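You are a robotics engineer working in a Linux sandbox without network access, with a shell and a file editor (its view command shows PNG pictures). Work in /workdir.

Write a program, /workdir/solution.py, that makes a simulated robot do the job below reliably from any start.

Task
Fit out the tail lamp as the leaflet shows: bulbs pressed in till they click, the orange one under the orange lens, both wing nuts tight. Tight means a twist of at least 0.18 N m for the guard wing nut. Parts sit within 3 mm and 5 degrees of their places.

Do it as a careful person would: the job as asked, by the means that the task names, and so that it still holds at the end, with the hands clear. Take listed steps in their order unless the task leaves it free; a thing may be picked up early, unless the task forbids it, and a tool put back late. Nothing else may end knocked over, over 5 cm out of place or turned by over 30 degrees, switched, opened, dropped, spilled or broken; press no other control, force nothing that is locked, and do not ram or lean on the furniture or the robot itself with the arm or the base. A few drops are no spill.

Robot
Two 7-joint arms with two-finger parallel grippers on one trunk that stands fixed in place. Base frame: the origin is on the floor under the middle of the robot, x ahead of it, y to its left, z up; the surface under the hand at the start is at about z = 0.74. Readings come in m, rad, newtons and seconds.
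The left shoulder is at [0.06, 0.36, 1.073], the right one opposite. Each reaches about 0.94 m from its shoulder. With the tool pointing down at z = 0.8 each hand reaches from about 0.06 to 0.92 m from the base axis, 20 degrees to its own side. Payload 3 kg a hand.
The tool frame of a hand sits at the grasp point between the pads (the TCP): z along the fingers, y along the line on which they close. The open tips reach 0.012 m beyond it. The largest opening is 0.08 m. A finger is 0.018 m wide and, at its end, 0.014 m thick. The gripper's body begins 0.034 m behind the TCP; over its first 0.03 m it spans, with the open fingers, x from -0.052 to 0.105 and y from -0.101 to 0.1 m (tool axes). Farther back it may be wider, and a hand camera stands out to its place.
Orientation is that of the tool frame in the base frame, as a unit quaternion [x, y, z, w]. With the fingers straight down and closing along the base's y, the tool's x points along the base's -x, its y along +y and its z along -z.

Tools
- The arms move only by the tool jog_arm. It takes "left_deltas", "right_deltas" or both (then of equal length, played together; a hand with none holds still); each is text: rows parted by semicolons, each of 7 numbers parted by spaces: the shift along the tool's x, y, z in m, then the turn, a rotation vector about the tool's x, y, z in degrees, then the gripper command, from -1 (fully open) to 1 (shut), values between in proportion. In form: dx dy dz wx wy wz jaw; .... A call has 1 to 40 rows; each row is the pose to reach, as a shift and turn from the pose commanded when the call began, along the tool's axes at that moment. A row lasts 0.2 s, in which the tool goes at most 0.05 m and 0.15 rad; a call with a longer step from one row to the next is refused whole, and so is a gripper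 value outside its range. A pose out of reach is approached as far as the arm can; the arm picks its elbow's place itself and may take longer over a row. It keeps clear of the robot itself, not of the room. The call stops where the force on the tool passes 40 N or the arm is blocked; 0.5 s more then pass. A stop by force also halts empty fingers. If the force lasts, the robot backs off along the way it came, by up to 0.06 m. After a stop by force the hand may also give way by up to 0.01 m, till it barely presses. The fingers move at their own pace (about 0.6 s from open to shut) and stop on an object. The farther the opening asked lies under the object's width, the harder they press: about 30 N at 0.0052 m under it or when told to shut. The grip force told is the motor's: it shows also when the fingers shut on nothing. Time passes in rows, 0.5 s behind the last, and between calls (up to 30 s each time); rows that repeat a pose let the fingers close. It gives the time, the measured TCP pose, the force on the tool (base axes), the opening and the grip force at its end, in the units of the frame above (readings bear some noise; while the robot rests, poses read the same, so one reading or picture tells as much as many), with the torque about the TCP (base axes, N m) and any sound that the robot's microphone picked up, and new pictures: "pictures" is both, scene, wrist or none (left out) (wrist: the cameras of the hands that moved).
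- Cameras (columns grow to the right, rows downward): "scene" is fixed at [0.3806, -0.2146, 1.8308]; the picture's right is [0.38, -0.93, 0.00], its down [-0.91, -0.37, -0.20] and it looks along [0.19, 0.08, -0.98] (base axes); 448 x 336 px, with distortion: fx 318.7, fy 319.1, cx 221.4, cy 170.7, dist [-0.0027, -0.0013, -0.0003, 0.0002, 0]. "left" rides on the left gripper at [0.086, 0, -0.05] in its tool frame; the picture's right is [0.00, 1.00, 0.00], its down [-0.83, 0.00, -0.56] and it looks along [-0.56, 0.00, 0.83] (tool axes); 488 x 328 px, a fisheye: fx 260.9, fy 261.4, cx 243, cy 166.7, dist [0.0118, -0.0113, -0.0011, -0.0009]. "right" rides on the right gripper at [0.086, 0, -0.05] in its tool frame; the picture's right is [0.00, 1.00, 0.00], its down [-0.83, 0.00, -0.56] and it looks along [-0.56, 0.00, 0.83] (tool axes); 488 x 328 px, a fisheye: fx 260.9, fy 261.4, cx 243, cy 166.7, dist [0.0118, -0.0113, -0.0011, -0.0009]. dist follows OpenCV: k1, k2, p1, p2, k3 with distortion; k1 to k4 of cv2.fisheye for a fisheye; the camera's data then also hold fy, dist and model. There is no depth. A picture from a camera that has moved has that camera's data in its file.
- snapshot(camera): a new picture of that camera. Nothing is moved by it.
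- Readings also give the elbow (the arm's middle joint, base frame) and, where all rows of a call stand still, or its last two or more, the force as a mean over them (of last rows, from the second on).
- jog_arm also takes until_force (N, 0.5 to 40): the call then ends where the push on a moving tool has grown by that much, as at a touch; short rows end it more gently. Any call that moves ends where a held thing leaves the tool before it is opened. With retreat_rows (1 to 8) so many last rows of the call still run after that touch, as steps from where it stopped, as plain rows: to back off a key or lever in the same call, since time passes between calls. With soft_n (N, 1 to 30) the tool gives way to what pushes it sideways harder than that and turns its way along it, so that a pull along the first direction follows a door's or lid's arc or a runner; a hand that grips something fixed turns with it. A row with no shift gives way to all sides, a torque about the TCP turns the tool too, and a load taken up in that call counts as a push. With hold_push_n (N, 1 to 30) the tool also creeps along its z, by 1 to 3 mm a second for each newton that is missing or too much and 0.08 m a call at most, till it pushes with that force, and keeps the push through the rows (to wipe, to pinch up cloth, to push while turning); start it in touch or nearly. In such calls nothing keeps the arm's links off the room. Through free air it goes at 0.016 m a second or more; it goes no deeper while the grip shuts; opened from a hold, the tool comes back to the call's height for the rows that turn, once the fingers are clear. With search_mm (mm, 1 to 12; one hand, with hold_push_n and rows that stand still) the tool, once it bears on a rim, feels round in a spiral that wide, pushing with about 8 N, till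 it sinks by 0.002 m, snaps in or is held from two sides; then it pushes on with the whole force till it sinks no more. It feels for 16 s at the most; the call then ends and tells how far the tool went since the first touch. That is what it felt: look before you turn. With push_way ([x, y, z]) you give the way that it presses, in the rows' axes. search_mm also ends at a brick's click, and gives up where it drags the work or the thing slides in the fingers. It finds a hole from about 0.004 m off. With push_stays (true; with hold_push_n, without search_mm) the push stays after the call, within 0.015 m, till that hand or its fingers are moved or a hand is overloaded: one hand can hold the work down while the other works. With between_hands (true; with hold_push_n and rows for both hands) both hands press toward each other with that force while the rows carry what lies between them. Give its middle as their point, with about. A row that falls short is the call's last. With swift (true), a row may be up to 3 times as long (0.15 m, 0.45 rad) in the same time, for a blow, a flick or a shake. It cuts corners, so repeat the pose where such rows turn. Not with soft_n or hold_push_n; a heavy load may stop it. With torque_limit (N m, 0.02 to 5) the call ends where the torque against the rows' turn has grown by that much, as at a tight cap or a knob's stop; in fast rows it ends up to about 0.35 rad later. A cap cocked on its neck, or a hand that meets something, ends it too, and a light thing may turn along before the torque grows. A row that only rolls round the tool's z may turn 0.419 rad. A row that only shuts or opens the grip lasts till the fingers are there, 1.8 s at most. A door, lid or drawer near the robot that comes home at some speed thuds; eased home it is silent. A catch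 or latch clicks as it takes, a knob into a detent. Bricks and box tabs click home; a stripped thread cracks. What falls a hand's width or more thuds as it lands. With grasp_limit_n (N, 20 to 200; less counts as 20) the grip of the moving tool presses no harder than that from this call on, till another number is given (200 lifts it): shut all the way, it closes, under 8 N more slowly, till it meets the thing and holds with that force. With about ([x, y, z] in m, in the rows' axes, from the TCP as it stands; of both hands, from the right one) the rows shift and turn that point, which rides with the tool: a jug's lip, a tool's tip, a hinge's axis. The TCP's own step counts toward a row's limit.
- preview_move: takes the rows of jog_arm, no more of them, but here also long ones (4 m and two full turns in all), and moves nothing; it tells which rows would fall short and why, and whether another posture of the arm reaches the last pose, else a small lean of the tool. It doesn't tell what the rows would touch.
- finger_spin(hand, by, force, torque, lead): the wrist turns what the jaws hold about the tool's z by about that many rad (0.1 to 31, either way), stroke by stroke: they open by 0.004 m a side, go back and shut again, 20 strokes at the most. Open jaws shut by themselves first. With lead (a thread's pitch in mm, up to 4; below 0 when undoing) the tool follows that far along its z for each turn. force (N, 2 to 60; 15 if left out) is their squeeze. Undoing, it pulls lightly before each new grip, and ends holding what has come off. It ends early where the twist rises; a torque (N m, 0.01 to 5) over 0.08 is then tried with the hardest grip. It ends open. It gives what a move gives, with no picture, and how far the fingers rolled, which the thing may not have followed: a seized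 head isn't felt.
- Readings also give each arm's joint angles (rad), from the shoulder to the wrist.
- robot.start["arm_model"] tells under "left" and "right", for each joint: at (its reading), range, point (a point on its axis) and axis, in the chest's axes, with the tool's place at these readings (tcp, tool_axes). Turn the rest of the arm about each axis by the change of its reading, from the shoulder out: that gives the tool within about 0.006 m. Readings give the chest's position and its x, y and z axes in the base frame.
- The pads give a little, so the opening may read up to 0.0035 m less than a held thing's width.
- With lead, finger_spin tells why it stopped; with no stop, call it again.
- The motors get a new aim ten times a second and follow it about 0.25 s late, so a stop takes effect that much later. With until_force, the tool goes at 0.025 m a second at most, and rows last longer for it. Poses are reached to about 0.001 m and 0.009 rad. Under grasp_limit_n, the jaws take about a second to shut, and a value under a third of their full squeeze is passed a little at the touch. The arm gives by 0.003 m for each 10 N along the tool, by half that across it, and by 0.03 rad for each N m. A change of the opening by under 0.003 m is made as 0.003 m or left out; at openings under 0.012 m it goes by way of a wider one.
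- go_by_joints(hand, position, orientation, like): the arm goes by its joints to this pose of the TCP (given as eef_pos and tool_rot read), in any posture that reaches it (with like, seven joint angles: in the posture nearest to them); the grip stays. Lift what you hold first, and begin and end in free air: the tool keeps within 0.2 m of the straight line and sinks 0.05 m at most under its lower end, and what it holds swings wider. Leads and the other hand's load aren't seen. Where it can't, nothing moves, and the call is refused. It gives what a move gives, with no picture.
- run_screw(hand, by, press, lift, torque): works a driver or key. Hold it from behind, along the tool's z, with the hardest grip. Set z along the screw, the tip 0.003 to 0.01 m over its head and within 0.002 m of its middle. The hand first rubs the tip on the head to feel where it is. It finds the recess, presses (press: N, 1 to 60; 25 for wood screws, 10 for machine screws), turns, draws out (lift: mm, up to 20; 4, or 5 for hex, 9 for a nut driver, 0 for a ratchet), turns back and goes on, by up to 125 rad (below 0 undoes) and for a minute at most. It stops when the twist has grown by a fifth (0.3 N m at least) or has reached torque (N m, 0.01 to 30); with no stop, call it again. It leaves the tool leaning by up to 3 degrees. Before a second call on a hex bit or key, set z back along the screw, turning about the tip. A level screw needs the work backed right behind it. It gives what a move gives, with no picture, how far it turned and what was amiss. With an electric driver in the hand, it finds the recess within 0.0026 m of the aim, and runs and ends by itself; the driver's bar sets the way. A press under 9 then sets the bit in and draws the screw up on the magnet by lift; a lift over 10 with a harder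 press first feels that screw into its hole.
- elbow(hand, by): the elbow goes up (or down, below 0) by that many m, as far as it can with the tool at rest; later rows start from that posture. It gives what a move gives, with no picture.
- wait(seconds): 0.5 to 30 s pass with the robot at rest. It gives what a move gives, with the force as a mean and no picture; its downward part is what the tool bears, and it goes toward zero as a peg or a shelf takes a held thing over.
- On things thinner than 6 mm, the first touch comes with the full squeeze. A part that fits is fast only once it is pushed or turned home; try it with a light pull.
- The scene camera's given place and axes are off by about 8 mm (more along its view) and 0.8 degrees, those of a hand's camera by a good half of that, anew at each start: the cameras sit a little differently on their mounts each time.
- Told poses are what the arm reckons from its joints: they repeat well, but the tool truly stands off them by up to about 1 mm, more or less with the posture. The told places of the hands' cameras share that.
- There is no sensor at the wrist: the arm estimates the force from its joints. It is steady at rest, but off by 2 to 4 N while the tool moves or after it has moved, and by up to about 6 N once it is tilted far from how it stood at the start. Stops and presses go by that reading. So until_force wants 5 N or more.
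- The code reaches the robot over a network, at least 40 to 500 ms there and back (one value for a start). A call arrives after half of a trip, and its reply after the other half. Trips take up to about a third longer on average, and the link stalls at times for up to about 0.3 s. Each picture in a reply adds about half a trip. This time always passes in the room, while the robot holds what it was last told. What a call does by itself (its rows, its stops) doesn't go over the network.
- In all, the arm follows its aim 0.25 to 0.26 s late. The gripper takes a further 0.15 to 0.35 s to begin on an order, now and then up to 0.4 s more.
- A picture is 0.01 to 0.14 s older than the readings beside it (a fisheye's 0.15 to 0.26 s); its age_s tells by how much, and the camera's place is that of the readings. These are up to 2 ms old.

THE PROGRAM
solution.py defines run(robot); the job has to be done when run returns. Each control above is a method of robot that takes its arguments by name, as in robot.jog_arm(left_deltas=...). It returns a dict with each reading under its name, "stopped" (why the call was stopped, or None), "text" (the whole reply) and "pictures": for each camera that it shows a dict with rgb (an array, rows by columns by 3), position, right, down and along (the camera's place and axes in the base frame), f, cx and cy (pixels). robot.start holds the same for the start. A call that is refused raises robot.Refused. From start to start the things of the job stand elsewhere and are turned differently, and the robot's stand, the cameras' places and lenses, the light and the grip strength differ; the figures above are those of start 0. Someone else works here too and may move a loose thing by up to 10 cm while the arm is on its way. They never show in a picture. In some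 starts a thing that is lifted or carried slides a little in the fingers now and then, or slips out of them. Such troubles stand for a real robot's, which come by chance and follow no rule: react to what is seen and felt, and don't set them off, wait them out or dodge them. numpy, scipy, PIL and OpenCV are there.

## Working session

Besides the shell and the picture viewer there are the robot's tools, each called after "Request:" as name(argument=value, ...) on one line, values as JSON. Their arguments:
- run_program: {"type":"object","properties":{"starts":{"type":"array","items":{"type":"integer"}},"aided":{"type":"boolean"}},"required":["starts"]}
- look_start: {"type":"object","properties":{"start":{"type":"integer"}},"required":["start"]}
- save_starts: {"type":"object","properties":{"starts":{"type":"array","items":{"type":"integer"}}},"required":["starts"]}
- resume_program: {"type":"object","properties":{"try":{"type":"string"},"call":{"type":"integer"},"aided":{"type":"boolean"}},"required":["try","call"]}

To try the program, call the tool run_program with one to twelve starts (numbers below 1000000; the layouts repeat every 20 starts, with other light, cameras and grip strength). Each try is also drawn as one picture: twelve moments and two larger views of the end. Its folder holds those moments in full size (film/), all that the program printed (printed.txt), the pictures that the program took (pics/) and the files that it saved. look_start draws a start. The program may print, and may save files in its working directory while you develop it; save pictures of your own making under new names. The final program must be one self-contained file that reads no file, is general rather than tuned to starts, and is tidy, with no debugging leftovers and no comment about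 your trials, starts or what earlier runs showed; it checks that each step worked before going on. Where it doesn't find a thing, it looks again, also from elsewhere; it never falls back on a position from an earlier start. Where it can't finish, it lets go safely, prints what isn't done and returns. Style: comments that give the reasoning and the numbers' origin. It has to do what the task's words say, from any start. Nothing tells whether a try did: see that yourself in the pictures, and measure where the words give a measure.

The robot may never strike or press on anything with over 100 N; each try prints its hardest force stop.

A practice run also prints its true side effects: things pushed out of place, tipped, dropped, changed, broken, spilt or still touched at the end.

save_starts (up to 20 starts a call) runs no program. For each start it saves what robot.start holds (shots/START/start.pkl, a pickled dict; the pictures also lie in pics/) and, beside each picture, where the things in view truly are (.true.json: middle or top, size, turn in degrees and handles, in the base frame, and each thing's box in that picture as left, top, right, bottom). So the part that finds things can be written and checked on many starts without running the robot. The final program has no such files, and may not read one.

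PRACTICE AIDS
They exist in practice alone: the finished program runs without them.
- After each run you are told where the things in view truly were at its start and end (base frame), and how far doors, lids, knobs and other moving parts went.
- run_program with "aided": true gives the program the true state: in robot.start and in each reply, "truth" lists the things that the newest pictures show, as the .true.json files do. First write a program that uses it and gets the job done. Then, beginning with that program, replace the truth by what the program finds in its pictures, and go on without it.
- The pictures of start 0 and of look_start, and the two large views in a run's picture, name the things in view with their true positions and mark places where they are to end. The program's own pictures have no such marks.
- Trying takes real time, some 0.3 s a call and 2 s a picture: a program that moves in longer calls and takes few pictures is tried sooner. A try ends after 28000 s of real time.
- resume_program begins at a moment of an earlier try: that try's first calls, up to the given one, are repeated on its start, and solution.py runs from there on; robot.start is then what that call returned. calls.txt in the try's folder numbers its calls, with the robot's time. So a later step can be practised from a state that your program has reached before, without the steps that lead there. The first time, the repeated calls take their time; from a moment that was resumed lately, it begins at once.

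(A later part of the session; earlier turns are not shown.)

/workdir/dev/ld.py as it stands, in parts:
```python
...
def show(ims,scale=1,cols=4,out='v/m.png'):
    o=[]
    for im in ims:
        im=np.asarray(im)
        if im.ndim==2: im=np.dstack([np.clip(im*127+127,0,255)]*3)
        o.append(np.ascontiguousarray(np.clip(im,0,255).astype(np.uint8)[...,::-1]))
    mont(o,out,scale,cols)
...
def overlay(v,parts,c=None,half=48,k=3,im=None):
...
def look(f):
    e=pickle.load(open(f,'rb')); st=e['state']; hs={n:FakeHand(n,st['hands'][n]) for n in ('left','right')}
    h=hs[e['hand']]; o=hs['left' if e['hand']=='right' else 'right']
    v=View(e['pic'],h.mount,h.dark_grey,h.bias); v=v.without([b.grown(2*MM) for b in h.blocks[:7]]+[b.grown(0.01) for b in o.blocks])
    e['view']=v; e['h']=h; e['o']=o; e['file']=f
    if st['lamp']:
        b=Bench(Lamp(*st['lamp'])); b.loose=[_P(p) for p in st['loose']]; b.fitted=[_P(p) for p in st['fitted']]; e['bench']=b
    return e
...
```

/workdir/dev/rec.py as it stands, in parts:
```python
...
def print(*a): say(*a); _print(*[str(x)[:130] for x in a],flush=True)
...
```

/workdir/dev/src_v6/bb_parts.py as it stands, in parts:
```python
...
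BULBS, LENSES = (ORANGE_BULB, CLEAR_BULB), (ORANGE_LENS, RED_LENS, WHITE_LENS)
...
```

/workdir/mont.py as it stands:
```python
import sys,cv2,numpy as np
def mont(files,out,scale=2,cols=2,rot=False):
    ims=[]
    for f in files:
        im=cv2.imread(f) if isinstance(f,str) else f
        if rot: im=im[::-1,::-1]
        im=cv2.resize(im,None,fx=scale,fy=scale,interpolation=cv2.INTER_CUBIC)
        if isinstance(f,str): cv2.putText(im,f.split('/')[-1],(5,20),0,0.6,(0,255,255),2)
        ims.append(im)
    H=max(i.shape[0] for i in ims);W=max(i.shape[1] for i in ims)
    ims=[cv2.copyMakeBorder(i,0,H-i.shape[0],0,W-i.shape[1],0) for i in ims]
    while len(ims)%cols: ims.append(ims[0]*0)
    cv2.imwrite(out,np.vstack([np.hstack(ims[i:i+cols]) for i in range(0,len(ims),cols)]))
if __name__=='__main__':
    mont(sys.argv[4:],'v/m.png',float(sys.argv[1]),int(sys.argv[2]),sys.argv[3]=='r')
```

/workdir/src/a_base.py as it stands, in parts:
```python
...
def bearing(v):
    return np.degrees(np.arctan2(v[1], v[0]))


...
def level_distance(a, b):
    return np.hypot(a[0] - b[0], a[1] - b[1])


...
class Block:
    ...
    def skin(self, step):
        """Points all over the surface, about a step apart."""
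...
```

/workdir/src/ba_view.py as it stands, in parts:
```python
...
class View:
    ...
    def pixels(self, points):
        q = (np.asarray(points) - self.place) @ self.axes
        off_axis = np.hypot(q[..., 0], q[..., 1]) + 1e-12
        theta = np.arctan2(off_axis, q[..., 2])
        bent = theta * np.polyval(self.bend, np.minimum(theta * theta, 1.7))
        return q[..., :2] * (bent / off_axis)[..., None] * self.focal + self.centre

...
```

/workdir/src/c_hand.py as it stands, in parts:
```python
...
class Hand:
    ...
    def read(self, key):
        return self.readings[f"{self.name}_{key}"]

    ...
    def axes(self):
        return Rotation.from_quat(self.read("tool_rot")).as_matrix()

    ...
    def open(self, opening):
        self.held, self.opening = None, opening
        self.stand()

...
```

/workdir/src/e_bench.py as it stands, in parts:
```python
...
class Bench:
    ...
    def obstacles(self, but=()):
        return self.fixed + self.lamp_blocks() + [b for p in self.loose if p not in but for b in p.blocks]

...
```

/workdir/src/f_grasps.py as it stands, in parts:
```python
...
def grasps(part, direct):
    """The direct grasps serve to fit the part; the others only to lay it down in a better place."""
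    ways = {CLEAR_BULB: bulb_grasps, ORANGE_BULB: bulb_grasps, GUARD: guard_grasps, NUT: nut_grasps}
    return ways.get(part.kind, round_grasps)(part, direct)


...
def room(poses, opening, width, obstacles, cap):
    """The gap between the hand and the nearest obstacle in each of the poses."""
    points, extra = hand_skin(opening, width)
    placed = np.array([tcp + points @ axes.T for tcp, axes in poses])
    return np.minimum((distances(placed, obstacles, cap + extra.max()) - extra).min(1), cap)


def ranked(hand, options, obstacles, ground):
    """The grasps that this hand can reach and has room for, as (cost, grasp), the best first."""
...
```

```bash
cd /workdir && head -40 runs/031_start30/log.txt | cut -c1-260; ls runs/031_start30 | head -30
```

```text
[   34   32] lamp [ 0.6025 -0.0297  0.7736] 0.15 bias [ 0.3398 -0.9222  0.    ]
[   34   32] == fit_bulb  call 23
[   51   55] survey missing [] call 38
[   64   65]   inspect left ['clear bulb at [0.6344 0.3185 0.762 ] tilt 90 m0.87 | err [-0.6  0.5 -0. ] true tilt 90 yaw 161.0']
[   64   65]   pick left clear bulb call 43 tcp [0.6324 0.3128 0.766 ] lean 0 open 28 w 19 cost 0.0 feel 0
[   72   76] Trouble: the fingers met something 9 mm over the clear bulb.
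[   72   76] RECOVER call 47
[   92  107] survey missing [] call 65
[   92  107] == fit_bulb  call 65
[  102  114]   inspect left ['clear bulb at [0.6344 0.3185 0.762 ] tilt 90 m0.87 | err [-0.6  0.5 -0. ] true tilt 90 yaw 161.0']
[  102  115]   pick left clear bulb call 70 tcp [0.6324 0.3128 0.766 ] lean 0 open 25 w 19 cost 1.0 feel 0
[  111  129] Trouble: the fingers met something 9 mm over the clear bulb.
[  111  129] RECOVER call 74
[  131  153] survey missing [] call 92
[  131  153] == fit_bulb  call 92
[  140  162]   inspect left ['clear bulb at [0.6342 0.318  0.762 ] tilt 90 m0.88 | err [-0.8 -0.  -0. ] true tilt 90 yaw 161.0']
[  140  162]   pick left clear bulb call 97 tcp [0.6322 0.3123 0.766 ] lean 0 open 25 w 19 cost 1.0 feel 0
[  151  173] Trouble: the fingers met something 9 mm over the clear bulb.
[  151  173] RECOVER call 103
[  173  199] survey missing [] call 121
[  173  199] == fit_bulb  call 121
[  183  206]   inspect left ['clear bulb at [0.6346 0.3181 0.762 ] tilt 90 m0.85 | err [-0.4  0.1 -0. ] true tilt 90 yaw 161.0']
[  183  206]   pick left clear bulb call 126 tcp [0.6327 0.3124 0.766 ] lean 0 open 25 w 19 cost 1.0 feel 0
[  191  216] Trouble: the fingers met something 9 mm over the clear bulb.
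[  191  216] GAVE UP orange bulb
[  191  216] RECOVER call 130
[  213  241] survey missing [] call 148
[  213  241] == set_in bowl call 148
[  220  248]   inspect right ['bowl at [ 0.7474 -0.3777  0.763 ] tilt 0 m0.95 | err [-0.6  0.3  0. ] true tilt 0 yaw -20.0']
[  220  248]   pick right bowl call 152 tcp [ 0.7474 -0.3777  0.772 ] lean 0 open 70 w 57 cost 0.0 feel 0
[  233  259]     shut right 0.0573 25.1 z 0.7719 F [0.8, -0.5, -0.1]
[  237  266]     hold moved [ 0.3 -0.1 -0.4] 0.3 deg bowl at [0.6017 0.0965 0.8349] tilt 0 m0.81 | err [-1.3 -0.5 -0.1] true tilt 0 yaw -7.0
[  243  273]     lowered right over 0.6 xy err [ 0. -0.] at [0.6025 0.0967 0.8039]
[  246  287] == set_in bowl call 170
[  253  293]   inspect right ['bowl at [ 0.5949 -0.4037  0.763 ] tilt 0 m0.96 | err [-0.1  0.3  0. ] true tilt 0 yaw 22.0']
[  253  294]   pick right bowl call 175 tcp [ 0.5949 -0.4037  0.772 ] lean 0 open 70 w 57 cost 0.0 feel 0
[  264  302]     shut right 0.0575 24.5 z 0.7720 F [0.2, -0.5, -0.8]
[  271  312]     hold moved [1.2 0.1 0.4] 0.4 deg bowl at [0.6013 0.0122 0.835 ] tilt 1 m0.80 | err [-0.7 -0.8 -0. ] true tilt 0 yaw 26.0
[  277  321]     lowered right over 0.4 xy err [0.3 0.9] at [0.6024 0.0123 0.804 ]
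[  280  332] == set_in bowl call 193
calls.txt
film
film.png
joints.txt
log.txt
look_0003.pkl
look_0006.pkl
look_0008.pkl
look_0010.pkl
look_0012.pkl
look_0015.pkl
look_0017.pkl
look_0019.pkl
look_0021.pkl
look_0023.pkl
look_0025.pkl
look_0027.pkl
look_0029.pkl
look_0031.pkl
look_0034.pkl
look_0036.pkl
look_0038.pkl
look_0041.pkl
look_0043.pkl
look_0046.pkl
look_0052.pkl
look_0054.pkl
look_0056.pkl
look_0058.pkl
look_0061.pkl
```

```bash
cd /workdir && cat dev/ld.py; grep -h "hold moved" runs/031_*/log.txt | grep -v "bowl\|lens\|guard at" | cut -c14-175
```

```text
import pickle,glob,sys,time,numpy as np
sys.path.insert(0,'/workdir')
from mont import mont
np.set_printoptions(precision=3,suppress=True,linewidth=200)
for _f in sorted(glob.glob('/workdir/src/*.py')): exec(compile(open(_f).read(),_f,'exec'))
RUNS=['018_start%d'%s for s in (2,3,4,6,7,9,10,11,16,17,18,19)]+['017_start%d'%s for s in (1,5,12,15)]
def load(run,mask=True):
    D=pickle.load(open(f'/workdir/runs/{run}/data.pkl','rb'))
    for hand in ('left','right'):
        m,H,yaw=D['info'][hand]; es=[e for e in D['log'] if e['hand']==hand]
        for e in es: e['view']=View(e['pic'],m,np.ones(3),np.zeros(3))
        P=np.concatenate([grid(at_height(H,0.79)+y*way(yaw+90),0.03,0.006,0.002) for y in (-0.084,0,0.084)])
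        x=np.concatenate([e['view'].sample(e['view'].rgb,P).reshape(-1,3) for e in es if e['tag']=='cal']); x=x[x.min(1)>1]
        w=x[(x[:,1]<np.percentile(x[:,1],80))].mean(0); D['grey_'+hand]=w
        for e in es:
            e['view'].calibrate(m,w)
            if mask: e['view'].hide([b.grown(0.002).placed(e['tcp'],e['axes']) for b in finger_blocks(e['width'])+BODY_BLOCKS[:1]])
    return D
def show(ims,scale=1,cols=4,out='v/m.png'):
    o=[]
    for im in ims:
        im=np.asarray(im)
        if im.ndim==2: im=np.dstack([np.clip(im*127+127,0,255)]*3)
        o.append(np.ascontiguousarray(np.clip(im,0,255).astype(np.uint8)[...,::-1]))
    mont(o,out,scale,cols)
def alltruth(D):
    out=[]
    for e in D['log']:
        for t in e['truth'] or []:
            if not any(o['name']==t['name'] and np.linalg.norm(np.subtract(o['centre'],t['centre']))<0.01 for o in out): out.append(t)
    return out
def crop(v,im,c,half=48):
    uv=v.pixels(np.array(c)); return cv2.getRectSubPix(np.asarray(im,np.float32),(2*half,2*half),(float(uv[0]),float(uv[1])))
def overlay(v,parts,c=None,half=48,k=3,im=None):
    im=v.rgb*1.25 if im is None else np.dstack([im*127+127]*3)
    if c is None: o=np.zeros(2); big=im
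    else:
        o=np.round(v.pixels(np.array(c)))-half; big=cv2.getRectSubPix(im.astype(np.float32),(2*half,2*half),(float(o[0]+half-0.5),float(o[1]+half-0.5)))
    big=np.clip(cv2.resize(big,None,fx=k,fy=k,interpolation=cv2.INTER_CUBIC),0,255).astype(np.uint8)
    for p in parts:
        for u in (v.pixels(p.outline(v)[0])-o+0.5)*k-0.5: cv2.circle(big,tuple(int(x) for x in np.round(u)),1 if k>1 else 0,(0,255,255),-1)
    return big
KIND={'clear bulb':CLEAR_BULB,'orange bulb':ORANGE_BULB,'reflector bowl':BOWL,'guard wing nut':NUT,'red lens':RED_LENS,'orange lens':ORANGE_LENS,'white lens':WHITE_LENS,'lamp guard':GUARD}
def closeups(D,word):
    es=[e for e in D['log'] if e['tag'][0]=='close' and word in e['tag'][1]]
    return [(es[i]['tag'][1],np.array(es[i]['tag'][2]),[es[i]['view'],es[i+1]['view']],es[i]) for i in range(0,len(es),2)]
class FakeHand(Hand):
    def __init__(s,name,st):
        s.name=name; s.side=1 if name=='left' else -1; s.shoulder=np.array([0.06,0.36*s.side,1.073]); s.st=st; s.midline=0
        s.opening=st['opening']; s.mount=st['mount']; s.dark_grey=st['dark_grey']; s.bias=st['bias']; s.held=_P(st['held'])
    tcp=property(lambda s:s.st['tcp']); axes=property(lambda s:s.st['axes']); width=property(lambda s:s.st['width'])
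def _P(p): return p and Part(KINDS[p[0]],p[1],p[2])
def look(f):
    e=pickle.load(open(f,'rb')); st=e['state']; hs={n:FakeHand(n,st['hands'][n]) for n in ('left','right')}
    h=hs[e['hand']]; o=hs['left' if e['hand']=='right' else 'right']
    v=View(e['pic'],h.mount,h.dark_grey,h.bias); v=v.without([b.grown(2*MM) for b in h.blocks[:7]]+[b.grown(0.01) for b in o.blocks])
    e['view']=v; e['h']=h; e['o']=o; e['file']=f
    if st['lamp']:
        b=Bench(Lamp(*st['lamp'])); b.loose=[_P(p) for p in st['loose']]; b.fitted=[_P(p) for p in st['fitted']]; e['bench']=b
    return e
def looks(run,word=''):
    out=[]
    for f in sorted(glob.glob(f'/workdir/runs/{run}/look_*.pkl')):
        if word in pickle.load(open(f,'rb'))['tag']: out.append(look(f))
    return out
    hold moved [ 2.6  0.4 -4.4] 3.6 deg clear bulb at [ 0.5442 -0.0018  0.8522] tilt 41 m0.15 | err [-0.8  3.2  2.2] true tilt 45 yaw 90.0
    hold moved [-0.6  0.  -0. ] 2.5 deg clear bulb at [ 0.5442 -0.0075  0.8523] tilt 42 m0.41 | err [-0.8 -1.5  1.3] true tilt 45 yaw 172.0
    hold moved [ 5.8  0.3 -6.4] 1.5 deg clear bulb at [0.544  0.0014 0.8516] tilt 44 m0.27 | err [-0.   6.4  0.6] true tilt 45 yaw 106.0
    hold moved [-10.1   0.2   0.9] 10.5 deg orange bulb at [ 0.5445 -0.0136  0.8578] tilt 34 m0.12 | err [-0.5 -8.6  6.8] true tilt 45 yaw 75.0
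    hold moved [-11.2   1.1   5.8] 0.2 deg wing nut at [ 0.5544 -0.0112  0.8436] tilt 29 m0.75 roll 9 | err [10.4 -5.2 -3.4] true tilt 30 yaw 8.0
    hold moved [-12.9   1.1   6.7] 0.3 deg wing nut at [ 0.5568 -0.0116  0.843 ] tilt 30 m0.78 roll 9 | err [10.8 -6.6 -4. ] true tilt 30 yaw 7.0
    hold moved [ 0.9 -0.1 -6.8] 12.2 deg orange bulb at [ 0.493  -0.002   0.8549] tilt 33 m0.23 | err [-0.   5.   3.9] true tilt 45 yaw 107.0
    hold moved [-1.3  0.1 -4.5] 20.4 deg clear bulb at [ 0.493  -0.0048  0.8557] tilt 24 m0.26 | err [0.  2.2 4.7] true tilt 45 yaw 106.0
    hold moved [-1.4  0.  -3.4] 15.3 deg clear bulb at [ 0.4939 -0.0055  0.8548] tilt 30 m0.19 | err [-0.1  1.5  3.8] true tilt 45 yaw 75.0
    hold moved [-11.7   0.2   4. ] 6.9 deg clear bulb at [ 0.4934 -0.0184  0.8568] tilt 38 m0.18 | err [  0.4 -12.4   4.8] true tilt 45 yaw 68.0
    hold moved [-5.   0.3  4.2] 0.1 deg wing nut at [ 0.4982 -0.01    0.8452] tilt 30 m0.77 roll -4 | err [ 5.2 -4.  -1.8] true tilt 30 yaw -7.0
    hold moved [-11.6   0.5   9.5] 0.1 deg wing nut at [ 0.505  -0.014   0.8425] tilt 30 m0.87 roll -9 | err [12.  -8.  -4.5] true tilt 30 yaw 7.0
    hold moved [-7.8  0.6  5.5] 0.0 deg wing nut at [ 0.5002 -0.0113  0.8441] tilt 30 m0.78 roll 7 | err [ 7.2 -3.3 -3.9] true tilt 30 yaw 7.0
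    hold moved [-3.   0.1  2.8] 0.1 deg wing nut at [ 0.4964 -0.0082  0.8467] tilt 30 m0.77 roll -5 | err [ 3.4 -1.2 -1.3] true tilt 30 yaw -8.0
    hold moved [-6.5 -0.4 -1.9] 17.2 deg clear bulb at [ 0.4422 -0.0107  0.8575] tilt 28 m0.29 | err [ 0.2 -3.7  6.5] true tilt 45 yaw 112.0
    hold moved [-0.1 -0.  -0.6] 1.7 deg clear bulb at [ 0.4424 -0.0067  0.8521] tilt 46 m0.13 | err [ 0.4 -0.7  1.1] true tilt 45 yaw 168.0
    hold moved [-5.7 -0.4 -0.3] 19.6 deg clear bulb at [ 0.4423 -0.0112  0.8552] tilt 25 m0.25 | err [ 0.3 -4.2  5.2] true tilt 45 yaw 106.0
    hold moved [-3.1 -0.  -2. ] 10.9 deg orange bulb at [ 0.4424 -0.0083  0.8548] tilt 34 m0.26 | err [ 0.4 -1.3  2.8] true tilt 45 yaw 132.0
    hold moved [-3.   0.2  2.7] 0.1 deg wing nut at [ 0.4466 -0.0087  0.8462] tilt 30 m0.75 roll -4 | err [ 4.6 -2.7 -0.8] true tilt 30 yaw -8.0
    hold moved [-10.5   0.6   7.3] 0.1 deg wing nut at [ 0.4523 -0.0126  0.8436] tilt 30 m0.72 roll 8 | err [10.3 -6.6 -3.4] true tilt 31 yaw 7.0
    hold moved [ 4.7 -0.1 -5.9] 2.2 deg clear bulb at [ 0.4437 -0.0028  0.8494] tilt 47 m0.19 | err [0.7 6.2 1.4] true tilt 45 yaw 93.0
    hold moved [ 1.6  0.1 -6.3] 9.4 deg orange bulb at [ 0.4438 -0.0009  0.8552] tilt 36 m0.36 | err [0.8 4.1 4.2] true tilt 45 yaw 75.0
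    hold moved [ 0.2  0.4 -6.1] 9.7 deg clear bulb at [ 0.4438 -0.002   0.8564] tilt 36 m0.27 | err [0.8 4.  4.4] true tilt 45 yaw 73.0
    hold moved [-7.5 -0.1  0.9] 14.1 deg clear bulb at [ 0.4433 -0.0136  0.8564] tilt 31 m0.31 | err [ 0.3 -7.6  5.4] true tilt 45 yaw 126.0
    hold moved [-7.6  1.   4.5] 0.3 deg wing nut at [ 0.4508 -0.0095  0.8444] tilt 30 m0.66 roll 8 | err [ 8.8 -4.5 -2.6] true tilt 30 yaw 10.0
    hold moved [-3.1  0.3  1.4] 0.2 deg wing nut at [ 0.4459 -0.0078  0.8467] tilt 30 m0.66 roll 4 | err [ 3.9 -1.8 -0.3] true tilt 31 yaw -6.0
    hold moved [-1.2  0.2 -4.6] 13.9 deg clear bulb at [ 0.4434 -0.0043  0.8559] tilt 31 m0.26 | err [0.4 1.7 3.9] true tilt 45 yaw 68.0
    hold moved [-1.8 -0.1 -3.8] 16.2 deg clear bulb at [ 0.4427 -0.0059  0.8558] tilt 29 m0.26 | err [-0.3  2.1  3.8] true tilt 45 yaw 106.0
    hold moved [ 2.  -0.2 -8.4] 15.6 deg orange bulb at [0.4424 0.0004 0.8567] tilt 29 m0.32 | err [0.4 8.4 3.7] true tilt 45 yaw 78.0
    hold moved [ 0.1 -0.   0.5] 1.8 deg clear bulb at [ 0.4429 -0.0077  0.8513] tilt 43 m0.21 | err [-0.1 -0.7  0.3] true tilt 45 yaw 160.0
    hold moved [-8.7  1.   6.3] 0.2 deg wing nut at [ 0.4507 -0.0108  0.8439] tilt 30 m0.70 roll 8 | err [ 7.7 -3.8 -4.1] true tilt 30 yaw 7.0
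    hold moved [ 0.3  0.6 -0.3] 0.1 deg wing nut at [ 0.4423 -0.0067  0.8468] tilt 30 m0.65 roll -0 | err [-0.7  1.3 -0.2] true tilt 31 yaw -2.0
```

```bash
cd /workdir && sed -n '/== turn_nut_down/,/nut seen/p' runs/031_start34/log.txt | cut -c1-200 | grep -v shut | head -50; echo; grep -n -B14 -A6 "no wing nut" runs/031_start35/log.txt | cut -c1-260
```

```text
[  961 1266] == turn_nut_down  call 607
[  976 1293]       roll 76 z 0.8274 ff 22.6 w 0.0027 Tz 0.15 [0.4, -0.1, 4.9]
[  988 1342]       roll 180 z 0.8272 ff 22.5 w 0.0027 Tz 0.03 [6.5, -0.6, 1.7]
[  999 1381]       roll 179 z 0.8254 ff 22.9 w 0.0027 Tz 0.02 [3.0, -0.2, 0.6]
[ 1011 1432]       roll 179 z 0.8261 ff 23.3 w 0.0024 Tz 0.12 [1.4, -0.6, -2.0]
[ 1022 1476]       roll 179 z 0.8248 ff 22.7 w 0.0027 Tz 0.12 [-4.8, -3.4, 3.0]
[ 1033 1528]       roll 179 z 0.8250 ff 22.6 w 0.0027 Tz 0.26 [-2.7, -1.5, 0.4]
[ 1044 1572]       roll 179 z 0.8247 ff 22.7 w 0.0027 Tz 0.15 [-3.6, 0.7, 1.2]
[ 1050 1598]    stopped: stopped in row 1 (left hand): the force on the tool passed its limit at 55 N (the readings are from after the stop); the commanded pose is now the mea call 648
[ 1054 1620]       roll 179 z 0.8247 ff 23.1 w 0.0024 Tz -0.05 [-10.0, -0.2, 4.4]
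[ 1065 1685]       roll 180 z 0.8255 ff 20.6 w 0.0024 Tz 0.08 [-1.7, 1.2, 5.1]
[ 1073 1726]       roll 26 z 0.8228 ff 22.5 w 0.0054 Tz 0.06 [0.9, -0.1, 1.6]
[ 1074 1744]       roll 26 z 0.8228 ff 22.9 w 0.0054 Tz 0.15 [-0.1, 0.5, 1.9]
[ 1076 1770]       roll 26 z 0.8228 ff 21.2 w 0.0054 Tz 0.15 [-0.1, 0.0, 1.1]
[ 1078 1788]       roll 26 z 0.8228 ff 20.6 w 0.0054 Tz 0.05 [0.5, -2.5, 0.6]
[ 1079 1806]       roll 26 z 0.8228 ff 21.4 w 0.0054 Tz 0.13 [0.6, -0.2, 1.7]
[ 1080 1826]       roll 26 z 0.8229 ff 21.0 w 0.0054 Tz 0.07 [0.5, -1.1, 1.9]
[ 1081 1846]       roll 26 z 0.8230 ff 20.8 w 0.0054 Tz 0.04 [1.9, -0.5, 0.4]
[ 1091 1923]       roll 26 z 0.8233 ff 22.8 w 0.0054 Tz 0.11 [0.4, 0.2, 1.1]
[ 1092 1940]       roll 26 z 0.8233 ff 22.4 w 0.0054 Tz 0.1 [1.6, -0.9, 1.6]
[ 1093 1958]       roll 26 z 0.8234 ff 22.9 w 0.0054 Tz 0.09 [1.2, -0.6, 0.6]
[ 1094 1976]       roll 26 z 0.8234 ff 22.9 w 0.0054 Tz -0.01 [1.3, -0.2, 0.7]
[ 1096 1993]       roll 26 z 0.8234 ff 22.2 w 0.0054 Tz 0.12 [-0.1, 0.6, 4.4]
[ 1097 2010]       roll 26 z 0.8234 ff 21.9 w 0.0054 Tz 0.11 [0.5, -0.1, 2.1]
[ 1098 2027]       roll 26 z 0.8234 ff 22.3 w 0.0054 Tz 0.15 [2.1, -1.3, 0.4]
[ 1107 2074]       roll 26 z 0.8216 ff 18.7 w 0.0054 Tz 0.24 [-0.3, 1.4, 0.9]
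[ 1108 2092]       roll 26 z 0.8216 ff 18.7 w 0.0054 Tz -0.06 [0.7, 0.0, 2.2]
[ 1109 2112]       roll 26 z 0.8216 ff 18.2 w 0.0054 Tz 0.24 [-0.4, -1.2, 1.2]
[ 1111 2131]       roll 26 z 0.8216 ff 19.0 w 0.0054 Tz 0.08 [0.8, 0.1, 1.3]
[ 1112 2150]       roll 26 z 0.8218 ff 18.3 w 0.0054 Tz 0.02 [1.0, -0.6, 0.9]
[ 1113 2168]       roll 26 z 0.8218 ff 18.4 w 0.0054 Tz 0.01 [-0.2, 0.2, 0.7]
[ 1114 2186]       roll 26 z 0.8219 ff 18.7 w 0.0054 Tz 0.09 [0.2, -0.5, 0.5]
[ 1123 2245]       roll 26 z 0.8220 ff 17.8 w 0.0054 Tz 0.09 [0.8, 1.2, 2.1]
[ 1124 2263]       roll 26 z 0.8220 ff 18.2 w 0.0054 Tz 0.14 [0.6, -1.1, 1.7]
[ 1125 2282]       roll 26 z 0.8220 ff 18.5 w 0.0054 Tz 0.26 [0.7, -0.2, 1.0]
[ 1126 2300]       roll 26 z 0.8221 ff 18.3 w 0.0054 Tz 0.23 [0.7, -0.3, 1.6]
[ 1128 2316]       roll 26 z 0.8221 ff 18.0 w 0.0054 Tz 0.26 [0.7, -0.9, 1.6]
[ 1129 2331]       roll 26 z 0.8221 ff 18.0 w 0.0054 Tz 0.07 [0.3, -1.0, 1.5]
[ 1130 2347]       roll 26 z 0.8221 ff 18.5 w 0.0054 Tz 0.16 [-0.8, -0.8, 1.8]
[ 1138 2388]       roll 26 z 0.8211 ff 22.5 w 0.0054 Tz 0.15 [-0.9, -1.2, 1.1]
[ 1140 2405]       roll 26 z 0.8210 ff 22.9 w 0.0054 Tz 0.17 [1.1, -0.4, 0.9]
[ 1142 2430]       roll 26 z 0.8210 ff 21.5 w 0.0054 Tz 0.26 [0.4, -0.7, 2.5]
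[ 1143 2448]       roll 26 z 0.8210 ff 22.0 w 0.0057 Tz 0.38 [0.7, 0.6, 1.6]
[ 1145 2467]       roll 26 z 0.8210 ff 21.5 w 0.0062 Tz 0.44 [0.3, -1.1, 1.8]
[ 1146 2479]       roll 26 z 0.8211 ff 22.5 w 0.0086 Tz 0.48 [-2.5, -0.4, 2.3]
[ 1156 2499]     nut seen [-1.2  0.3 -0.2] yaw 54 wing nut at [0.5515 0.1466 0.8068] tilt 2 m0.68 roll -2 | err [-0.5 -0.4 -0.2] true tilt 0 yaw -123.0
[ 1251 2646] == turn_nut_down  call 771
[ 1267 2685]       roll 128 z 0.8270 ff 22.3 w 0.0024 Tz 0.04 [-3.5, 1.1, 4.9]
[ 1278 2733]       roll 180 z 0.8264 ff 23.7 w 0.0027 Tz 0.06 [-0.1, -1.9, 3.5]
[ 1289 2775]       roll 180 z 0.8264 ff 23.1 w 0.0024 Tz 0.3 [0.2, 0.3, 1.1]

117-[  873 1077] == set_in orange lens call 491
118-[  885 1086]   inspect right ['orange lens at [ 0.6654 -0.0801  0.7675] tilt 0 m0.84 | err [ 0.4 -0.1  0.5] true tilt 0 yaw -90.0']
119-[  885 1087]   pick right orange lens call 497 tcp [ 0.6654 -0.0801  0.7755] lean 0 open 70 w 56 cost 0.0 feel 0
120-[  901 1099]     shut right 0.0559 24.0 z 0.7756 F [1.1, 0.4, 0.8]
121-[  907 1110]     hold moved [-0.5 -0.2  1.2] 0.3 deg orange lens at [0.5538 0.0963 0.84  ] tilt 0 m0.79 | err [-0.2  0.3 -1. ] true tilt 1 yaw -113.0
122-[  915 1121]     lowered right over 0.5 xy err [0.4 0.9] at [0.554  0.0956 0.8091]
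123-[  918 1129] == set_in guard call 519
124-[  925 1134]   inspect right ['guard at [ 0.7705 -0.0298  0.771 ] tilt 0 m0.80 | err [0.5 0.2 0. ] true tilt 0 yaw -90.0']
125-[  925 1134]   pick right guard call 524 tcp [ 0.7705 -0.0298  0.791 ] lean 0 open 28 w 14 cost 0.6 feel 0
126-[  937 1145]     shut right 0.0137 40.2 z 0.7913 F [0.0, -0.1, 2.2]
127-[  942 1155]     hold moved [ 0.3  0.1 -1.6] 0.6 deg guard at [ 0.5534 -0.0303  0.8554] tilt 1 m0.83 | err [ 0.4 -0.3  1.4] true tilt 0 yaw -90.0
128-[  948 1173]     lowered right over -0.5 xy err [0.2 0. ] at [ 0.5534 -0.0302  0.8343]
129-[  952 1191] == set_nut_on  call 539
130-[  963 1199]   inspect left ['wing nut at [0.7088 0.3551 0.7589] tilt 90 m0.85 roll -16 | err [-0.2  0.1 -0.1] true tilt 90 yaw 138.0']
131:[  963 1199] Trouble: no wing nut lies as it is needed.
132-[  963 1199] RECOVER call 545
133-[  988 1218] survey missing [] call 563
134-[  988 1218] == set_nut_on  call 563
135-[  998 1225]   inspect left ['wing nut at [0.7018 0.3028 0.7589] tilt 90 m0.88 roll 20 | err [-0.2 -0.2 -0.1] true tilt 90 yaw 55.0']
136-[  998 1225]   pick left wing nut call 568 tcp [0.7003 0.3024 0.7668] lean 9 open 28 w 17 cost 0.0 feel 3
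137-[ 1013 1250]     shut left 0.017 21.1 z 0.7656 F [0.0, -0.2, 5.0]
```

```bash
cd /workdir && cat > t31.py <<'E'
exec(open('dev/ld.py').read())
es=[look(f'runs/031_start30/look_{n:04d}.pkl') for n in (41,43,46,52)]
ims=[]
for e in es:
    b=e['bench']; v=e['view']; print(e['tag'])
    c=np.array([0.6344,0.3185,0.762])
    im=overlay(v,[],c,half=70,k=4)
    o=np.round(v.pixels(c))-70
    for blk in b.fixed[:6]:
        for u in (v.pixels(blk.skin(0.004))-o+0.5)*4-0.5: cv2.circle(im,tuple(int(x) for x in np.round(u)),1,(0,255,255),-1)
    ims.append(im)
show(ims,cols=2)
E
python3 t31.py; sed -n 44,48p runs/031_start30/calls.txt | cut -c1-300; grep -E "^(44|45|46|47|48) " runs/031_start30/joints.txt | cut -c1-400
```

```text
look/close_views/inspect/g
look/close_views/inspect/g
look/pick/g/fetch
look/look_at/survey/g
44 65.9 s jog_arm
45 69.5 s go_by_joints
46 69.5 s snapshot
47 72.4 s jog_arm
48 73.6 s jog_arm
44 66 l 2 [0.637 0.316 0.836] j [  4.  26.   0. 121.   0.  33. -45.] el [0.27 0.34 1.32] []
45 70 l 99 [0.633 0.312 0.806] j [  6.  30.  -1. 121.   1.  29.  75.] el [0.29 0.34 1.31] []
47 72 l 13 [0.633 0.312 0.775] j [  6.  34.  -1. 120.   2.  26.  75.] el [0.3  0.33 1.29] []
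48 74 l 1 [0.632 0.313 0.775] j [  6.  34.  -2. 120.   2.  26.  75.] el [0.3  0.33 1.29] []
```

View /workdir/v/m.png

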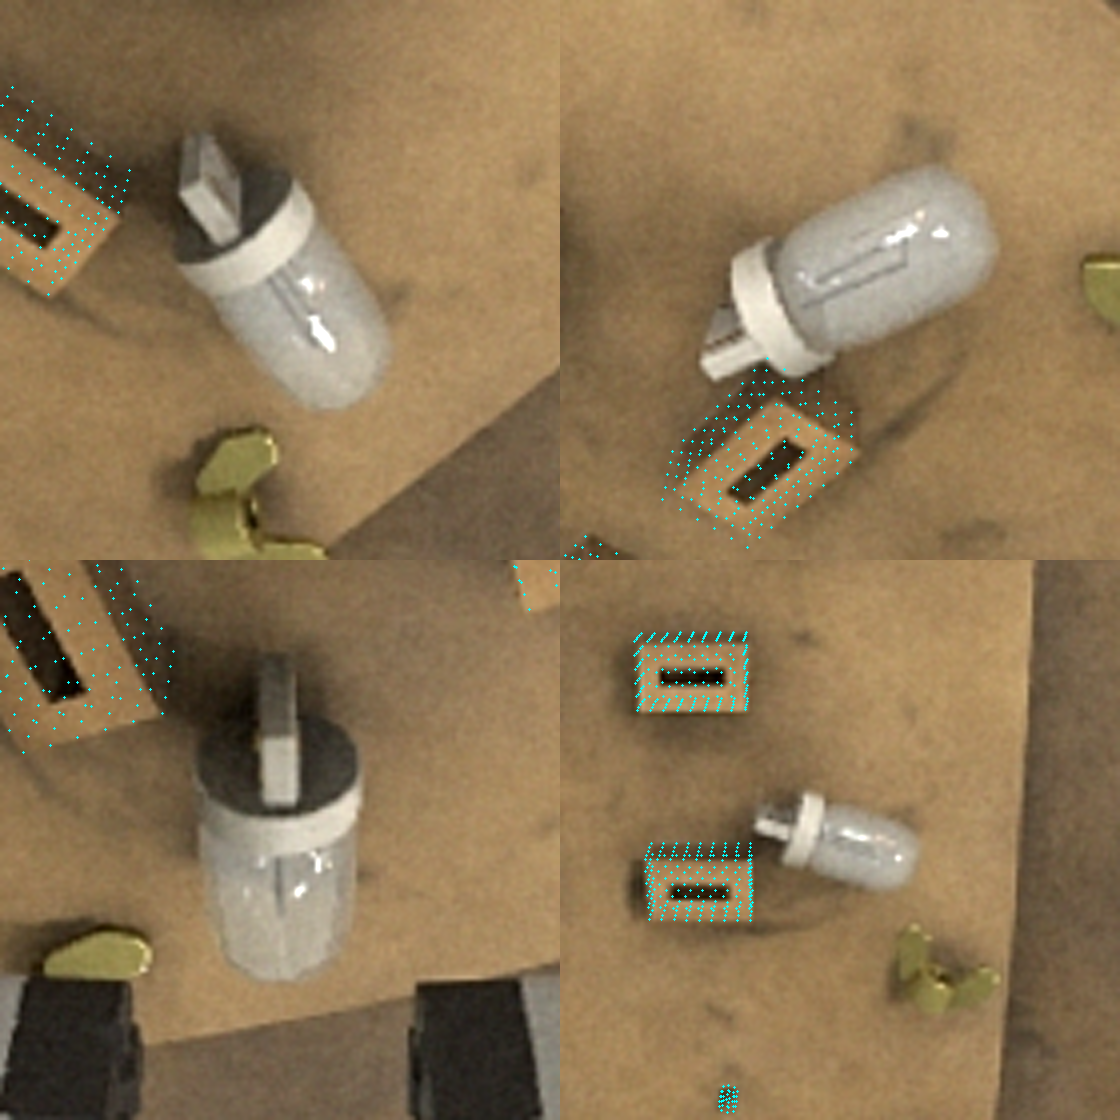

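```bash
cd /workdir && cat > t32.py <<'E'
exec(open('dev/ld.py').read())
for n in (46,73):
    e=look(f'runs/031_start30/look_{n:04d}.pkl'); b=e['bench']; h=e['h']
    part=min(b.loose,key=lambda p:level_distance(p.centre,h.tcp))
    pose=(h.tcp-0.04*Z,h.axes); print(pose[0],h.opening,h.width,bearing(h.axes[:,0]))
    for i,o in enumerate(b.obstacles([part])):
        g=room([pose],round(h.opening,3),0.019,[o],0.02)[0]
        if g<0.019: print(i,o.centre,o.half,g*1000)
    for p in b.loose:
        if p.kind in BULBS: print(p.centre,[round(c,1) for c,g in ranked(h,grasps(p,True),b.obstacles([p]),b.ground)[:3]],[round(c,1) for c,g in ranked(h,grasps(p,False),b.obstacles([p]),b.ground)[:3]])
E
python3 t32.py; grep -E "^(74|75|101|102|103|129|130) " runs/031_start30/joints.txt | cut -c1-400; grep -E "^(64[3-9]|65[0-3]) " runs/031_start34/joints.txt | cut -c1-500
```

```text
[0.633 0.313 0.766] 0.028 0.0275 -108.96455009735669
3 [0.648 0.279 0.758] [0.009 0.014 0.006] 1.6899272794967495
[0.654 0.193 0.762] [] [np.float64(9.4), np.float64(9.7), np.float64(10.8)]
[0.529 0.225 0.752] [] [np.float64(4.5), np.float64(5.5), np.float64(5.5)]
[0.534 0.311 0.758] [] [np.float64(1.2), np.float64(1.6), np.float64(1.7)]
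[0.634 0.318 0.762] [np.float64(5.5), np.float64(5.6), np.float64(6.0)] [np.float64(0.3), np.float64(0.8), np.float64(1.0)]
[0.632 0.313 0.766] 0.025 0.025 -110.10956244636837
3 [0.648 0.279 0.758] [0.009 0.014 0.006] 2.2430898159847037
[0.653 0.194 0.762] [] [np.float64(9.6), np.float64(10.0), np.float64(11.0)]
[0.529 0.225 0.75 ] [] [np.float64(5.5), np.float64(6.5), np.float64(6.5)]
[0.534 0.311 0.758] [] [np.float64(1.2), np.float64(1.7), np.float64(1.7)]
[0.634 0.318 0.762] [np.float64(6.3), np.float64(6.4), np.float64(6.8)] [np.float64(0.3), np.float64(0.8), np.float64(1.0)]
74 111 l 13 [0.634 0.311 0.775] j [  6.  34.  -1. 120.   2.  26.  73.] el [0.3  0.34 1.29] []
75 112 l 1 [0.633 0.312 0.775] j [  6.  34.  -1. 120.   2.  26.  73.] el [0.3  0.34 1.29] []
101 148 l 2 [0.632 0.311 0.806] j [  7.  29.  -2. 121.   2.  29.  75.] el [0.29 0.34 1.31] []
103 151 l 13 [0.633 0.311 0.775] j [  7.  34.  -2. 120.   2.  26.  75.] el [0.3  0.33 1.29] []
130 191 l 13 [0.634 0.311 0.775] j [  6.  34.  -1. 120.   2.  26.  74.] el [0.3  0.34 1.29] []
643 1041 l 1 [0.552 0.147 0.825] j [ 21.  22.   2. 130.  -2.  28.  36.] el [0.24 0.29 1.33] []
644 1044 l 10 [0.551 0.146 0.825] j [ -14.   28.   35.  129.  -31.   32. -124.] el [0.27 0.36 1.32] []
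645 1045 l 1 [0.551 0.146 0.825] j [ -14.   28.   35.  129.  -31.   32. -124.] el [0.27 0.36 1.32] []
646 1048 l 11 [0.553 0.147 0.836] j [ 20.  21.   4. 130.  -3.  29.  38.] el [0.24 0.29 1.34] []
647 1050 l 6 [0.552 0.147 0.824] j [ 19.  23.   4. 130.  -3.  28.  37.] el [0.24 0.29 1.33] []
648 1051 l 1 [0.553 0.147 0.825] j [ 19.  23.   4. 130.  -3.  28.  37.] el [0.24 0.29 1.33] []
649 1054 l 10 [0.55  0.146 0.825] j [ -15.   28.   36.  128.  -32.   33. -123.] el [0.27 0.37 1.32] []
650 1055 l 1 [0.55  0.146 0.825] j [ -15.   28.   37.  128.  -32.   33. -123.] el [0.27 0.37 1.32] []
651 1058 l 11 [0.556 0.147 0.836] j [ 18.  21.   5. 129.  -4.  29.  38.] el [0.24 0.29 1.34] []
652 1060 l 6 [0.552 0.147 0.823] j [ 18.  23.   5. 130.  -4.  28.  37.] el [0.25 0.29 1.33] []
653 1061 l 1 [0.552 0.147 0.823] j [ 18.  23.   5. 130.  -4.  28.  37.] el [0.25 0.29 1.33] []
```

```bash
cd /workdir && for r in 29 36 25 30 34 35; do awk '/== turn_nut/{f=1;printf "\n"} /nut seen/{f=0} f&&/shut/{sub(/^\[[^]]*\]/,""); printf "%s/%.1f/%d ", substr($6,4),$3*1000,$10}' runs/031_start$r/log.txt; done; echo; for r in 29 36 25 30 34 35; do awk '/== turn_nut/{n=0} / roll [0-9]+ z/{sub(/^\[[^]]*\]/,""); n+=$2/180; l=$0; p=1} /nut seen/&&p{print n, l; p=0}' runs/031_start$r/log.txt; done
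```

```text
275/2.7/1 273/2.7/0 264/2.7/1 259/2.7/1 260/2.7/1 250/2.7/1 249/2.7/1 248/2.5/0 236/5.3/1 237/5.3/0 221/5.3/2 225/5.3/1 214/5.3/0 219/5.3/3 
275/2.7/1 272/2.5/1 258/2.7/2 255/3.0/1 260/2.7/0 250/2.7/0 248/2.7/0 249/2.5/2 231/5.3/0 240/5.3/0 224/5.3/0 218/5.3/0 214/5.7/1 
277/2.6/0 273/2.6/0 273/2.6/0 257/2.9/0 254/2.6/0 255/2.6/0 248/2.6/0 248/2.6/0 244/2.6/2 243/2.6/2 231/5.4/0 218/5.4/0 217/5.4/0 204/5.4/-2 
277/2.6/1 276/2.6/2 269/2.6/0 264/2.9/3 254/2.9/2 252/2.9/1 249/2.6/4 252/2.6/5 232/5.4/2 227/5.4/3 225/5.4/2 221/5.4/2 216/5.4/3 
274/2.5/1 267/2.9/1 267/2.5/1 255/2.9/0 255/2.9/0 258/2.5/1 247/2.9/1 247/2.2/2 237/5.0/0 231/5.0/1 217/5.4/0 220/5.4/0 219/5.4/1 203/5.4/1 
277/2.5/1 273/2.9/1 261/2.9/1 264/2.5/1 264/2.5/1 253/2.9/1 250/2.5/1 248/2.5/1 237/5.4/1 231/5.0/3 229/5.0/2 214/5.4/1 217/5.4/1 
275/2.7/0 275/2.5/2 266/2.7/1 264/2.5/1 263/2.5/0 256/2.5/1 251/2.5/0 250/2.5/0 248/2.5/1 230/5.3/0 217/5.3/0 221/5.3/1 216/5.3/1 208/5.3/0 
274/3.0/0 278/2.5/0 271/2.5/0 263/2.5/0 253/2.7/0 255/2.5/2 248/2.5/0 251/2.5/2 238/5.3/0 221/5.3/0 230/5.5/0 217/5.5/0 210/5.5/0 
276/2.4/0 278/2.7/0 259/2.7/1 265/2.4/2 253/2.7/2 254/2.7/1 249/2.7/4 251/2.2/1 234/5.1/1 228/5.1/1 232/5.4/1 216/5.4/2 220/5.4/2 211/5.1/1 
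273/2.4/0 269/2.7/0 268/2.4/2 260/2.4/0 254/2.4/1 252/2.4/2 246/2.4/1 246/2.4/2 243/2.4/1 244/2.4/5 241/2.4/3 219/5.1/-1 213/5.1/0 
267/2.6/0 277/2.2/2 276/2.6/0 259/2.6/0 257/2.2/0 250/2.6/0 251/2.2/0 249/2.6/0 238/5.2/1 229/5.2/0 233/5.2/1 227/5.2/0 224/5.2/0 211/5.2/1 
272/2.6/1 269/2.6/1 268/2.2/0 257/2.6/0 260/2.2/1 251/2.6/1 254/2.2/4 247/2.6/2 230/5.2/0 231/5.2/0 215/5.2/1 219/5.2/0 216/5.6/1 
13.3444        roll 26 z 0.8221 ff 18.8 w 0.012 Tz 0.65 [-1.1, 3.3, 4.3]
12.1889        roll 26 z 0.8212 ff 19.3 w 0.0127 Tz 0.65 [-4.1, -3.8, 3.1]
13.3556        roll 26 z 0.8217 ff 17.5 w 0.0118 Tz 0.3 [-3.5, -1.0, -1.1]
12.0167        roll 26 z 0.8215 ff 18.1 w 0.0086 Tz 0.37 [-3.8, -2.3, 1.8]
13.4389        roll 26 z 0.8215 ff 22.8 w 0.0104 Tz 0.52 [-2.0, -0.2, -0.2]
12.1611        roll 26 z 0.8220 ff 21.4 w 0.0108 Tz 0.71 [-3.3, -2.3, 2.0]
13.3278        roll 26 z 0.8217 ff 16.4 w 0.0115 Tz 0.39 [1.1, 0.5, -0.5]
12.1556        roll 26 z 0.8210 ff 17.0 w 0.0107 Tz 0.35 [-1.0, -0.7, 0.0]
13.3        roll 26 z 0.8211 ff 22.5 w 0.0086 Tz 0.48 [-2.5, -0.4, 2.3]
12.1611        roll 26 z 0.8213 ff 23.1 w 0.0103 Tz 0.75 [-2.3, -2.2, 1.4]
13.4611        roll 26 z 0.8209 ff 23.1 w 0.0126 Tz 0.85 [-0.3, -1.2, 0.8]
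12.1722        roll 26 z 0.8214 ff 22.5 w 0.0107 Tz 0.76 [-1.3, -1.4, -0.1]
```

```bash
cd /workdir && grep -n -B8 -A22 "peck short 4.7" runs/031_start36/log.txt | cut -c1-200 | head -40; grep -h "REFUSED" runs/031_*/log.txt | cut -c60-260
```

```text
43-[  284  366]     shut left 0.0189 25.1 z 0.7536 F [1.8, 0.1, -0.4]
44-[  285  367]   hand_over call 183
45-[  286  369]    REFUSED go_by_joints it found no way there; nothing moved after call 184 (array([ 27.,  10.,   1., 155.,  -1.,  14.,  43.]), array([  39.,   17.,    0.,  136.,   98.,   34., -141.])
46-[  295  381]     hold moved [ 2.  -0.2 -8.4] 15.6 deg orange bulb at [0.4424 0.0004 0.8567] tilt 29 m0.32 | err [0.4 8.4 3.7] true tilt 45 yaw 78.0
47-[  309  395]     shut right 0.0189 27.9 z 0.8638 F [-0.1, -1.7, 0.8]
48-[  315  403]     blade 9 [ 1. -0.] 0.37/0.039
49-[  319  409]     blade 8 [-0.6  0.4] 0.34/0.033
50-[  334  428]     lowered right over 1.8 xy err [0.3 0.5] at [0.5481 0.0969 0.8131]
51:[  341  443]     peck short 4.7 [ 0.5 -0.1] F [-0.6, -1.0, 2.5]
52-[  345  455]     peck short 4.8 [0.3 0.6] F [0.0, 0.7, 1.4]
53-[  350  466]     peck short 6.7 [0.2 0.2] F [0.4, -0.8, 2.0]
54:[  353  477]     peck short 4.7 [ 1.1 -0. ] F [-0.2, -1.1, 3.5]
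55-[  359  489]     peck short 5.2 [-0.5  0.4] F [-1.2, 0.9, 2.0]
56-[  364  500]     peck short 4.5 [0.  1.1] F [2.0, 2.3, 1.6]
57-[  368  510]     peck short 6.7 [0.2 0.6] F [-1.0, -0.6, 2.7]
58-[  379  523]     blade 11 [ 0.2 -0. ] 0.46/0.038
59-[  383  528]     blade 11 [-1.8 -0.4] 0.58/0.033
60-[  400  550]     lowered right over 1.9 xy err [0.3 0.3] at [0.5483 0.0959 0.8131]
61-[  404  558]     peck short 0.6 [0.5 0.1] F [-1.1, -0.2, 1.6]
62-[  409  594]    heard snap call 260
63-[  410  599]     pressed [0.5531 0.0968 0.8046] F [2.4, 2.1, 0.8]
64-[  413  603] == fit_bulb  call 263
65-[  422  610]   inspect left ['clear bulb at [0.5739 0.2344 0.762 ] tilt 90 m0.57 | err [-0.1  0.4 -0. ] true tilt 90 yaw -26.0']
66-[  422  611]   pick left clear bulb call 268 tcp [0.5733 0.2412 0.7772] lean 12 open 26 w 18 cost 9.5 feel 3
67-[  432  619]     shut left 0.0186 24.0 z 0.7734 F [0.4, -0.1, -0.7]
68-[  433  621]   lay_down left clear bulb lean False call 274
69-[  443  631]     lowered left over 0.1 xy err [ 0.9 -0.3] at [0.6711 0.2523 0.7735]
70-[  452  641]   inspect left ['clear bulb at [0.6781 0.2517 0.762 ] tilt 90 m0.89 | err [-0.9  0.7 -0. ] true tilt 90 yaw 57.0']
71-[  452  641]   pick left clear bulb call 286 tcp [0.6756 0.2533 0.766 ] lean 0 open 28 w 19 cost 0.0 feel 0
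72-[  466  650]     shut left 0.0186 21.8 z 0.7656 F [1.2, 0.7, -0.1]
73-[  467  652]   lay_down left clear bulb lean False call 296
74-[  477  662]     lowered left over 0.2 xy err [ 0.  -0.5] at [0.4199 0.2122 0.7536]
75-[  486  670]   inspect left ['clear bulb at [0.4202 0.2071 0.75  ] tilt 90 m0.89 | err [-0.8  1.1 -0. ] true tilt 90 yaw 57.0']
76-[  486  670]   pick left clear bulb call 309 tcp [0.4252 0.2039 0.754 ] lean 0 open 28 w 19 cost 0.0 feel 0
 nothing moved after call 113 (array([ 11.,  14.,  -1., 143.,   1.,  23.,  96.]), array([  31.,   27.,    0.,  121.,   84.,   37., -132.]))
 nothing moved after call 551 (array([  22.,   17.,    8.,  134.,  104.,   45., -142.]), array([ 46.,  20.,  -0., 130., -11.,  10.,  16.]))
 nothing moved after call 410 (array([  19.,   17.,    9.,  132.,   89.,   52., -148.]), array([ 49.,  23.,  -0., 122., -12.,  16.,  20.]))
 nothing moved after call 588 (array([  21.,   12.,    9.,  139.,   93.,   51., -153.]), array([ 52.,  19.,  -0., 128., -18.,  14.,  29.]))
 nothing moved after call 111 (array([ 19.,   3.,  -1., 161.,  -1.,  16.,  18.]), array([  39.,   17.,    0.,  136.,   98.,   34., -141.]))
 nothing moved after call 184 (array([ 27.,  10.,   1., 155.,  -1.,  14.,  43.]), array([  39.,   17.,    0.,  136.,   98.,   34., -141.]))
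 nothing moved after call 616 (array([  21.,   12.,    9.,  139.,   94.,   52., -152.]), array([ 53.,  19.,  -0., 128., -18.,  14.,  29.]))
```

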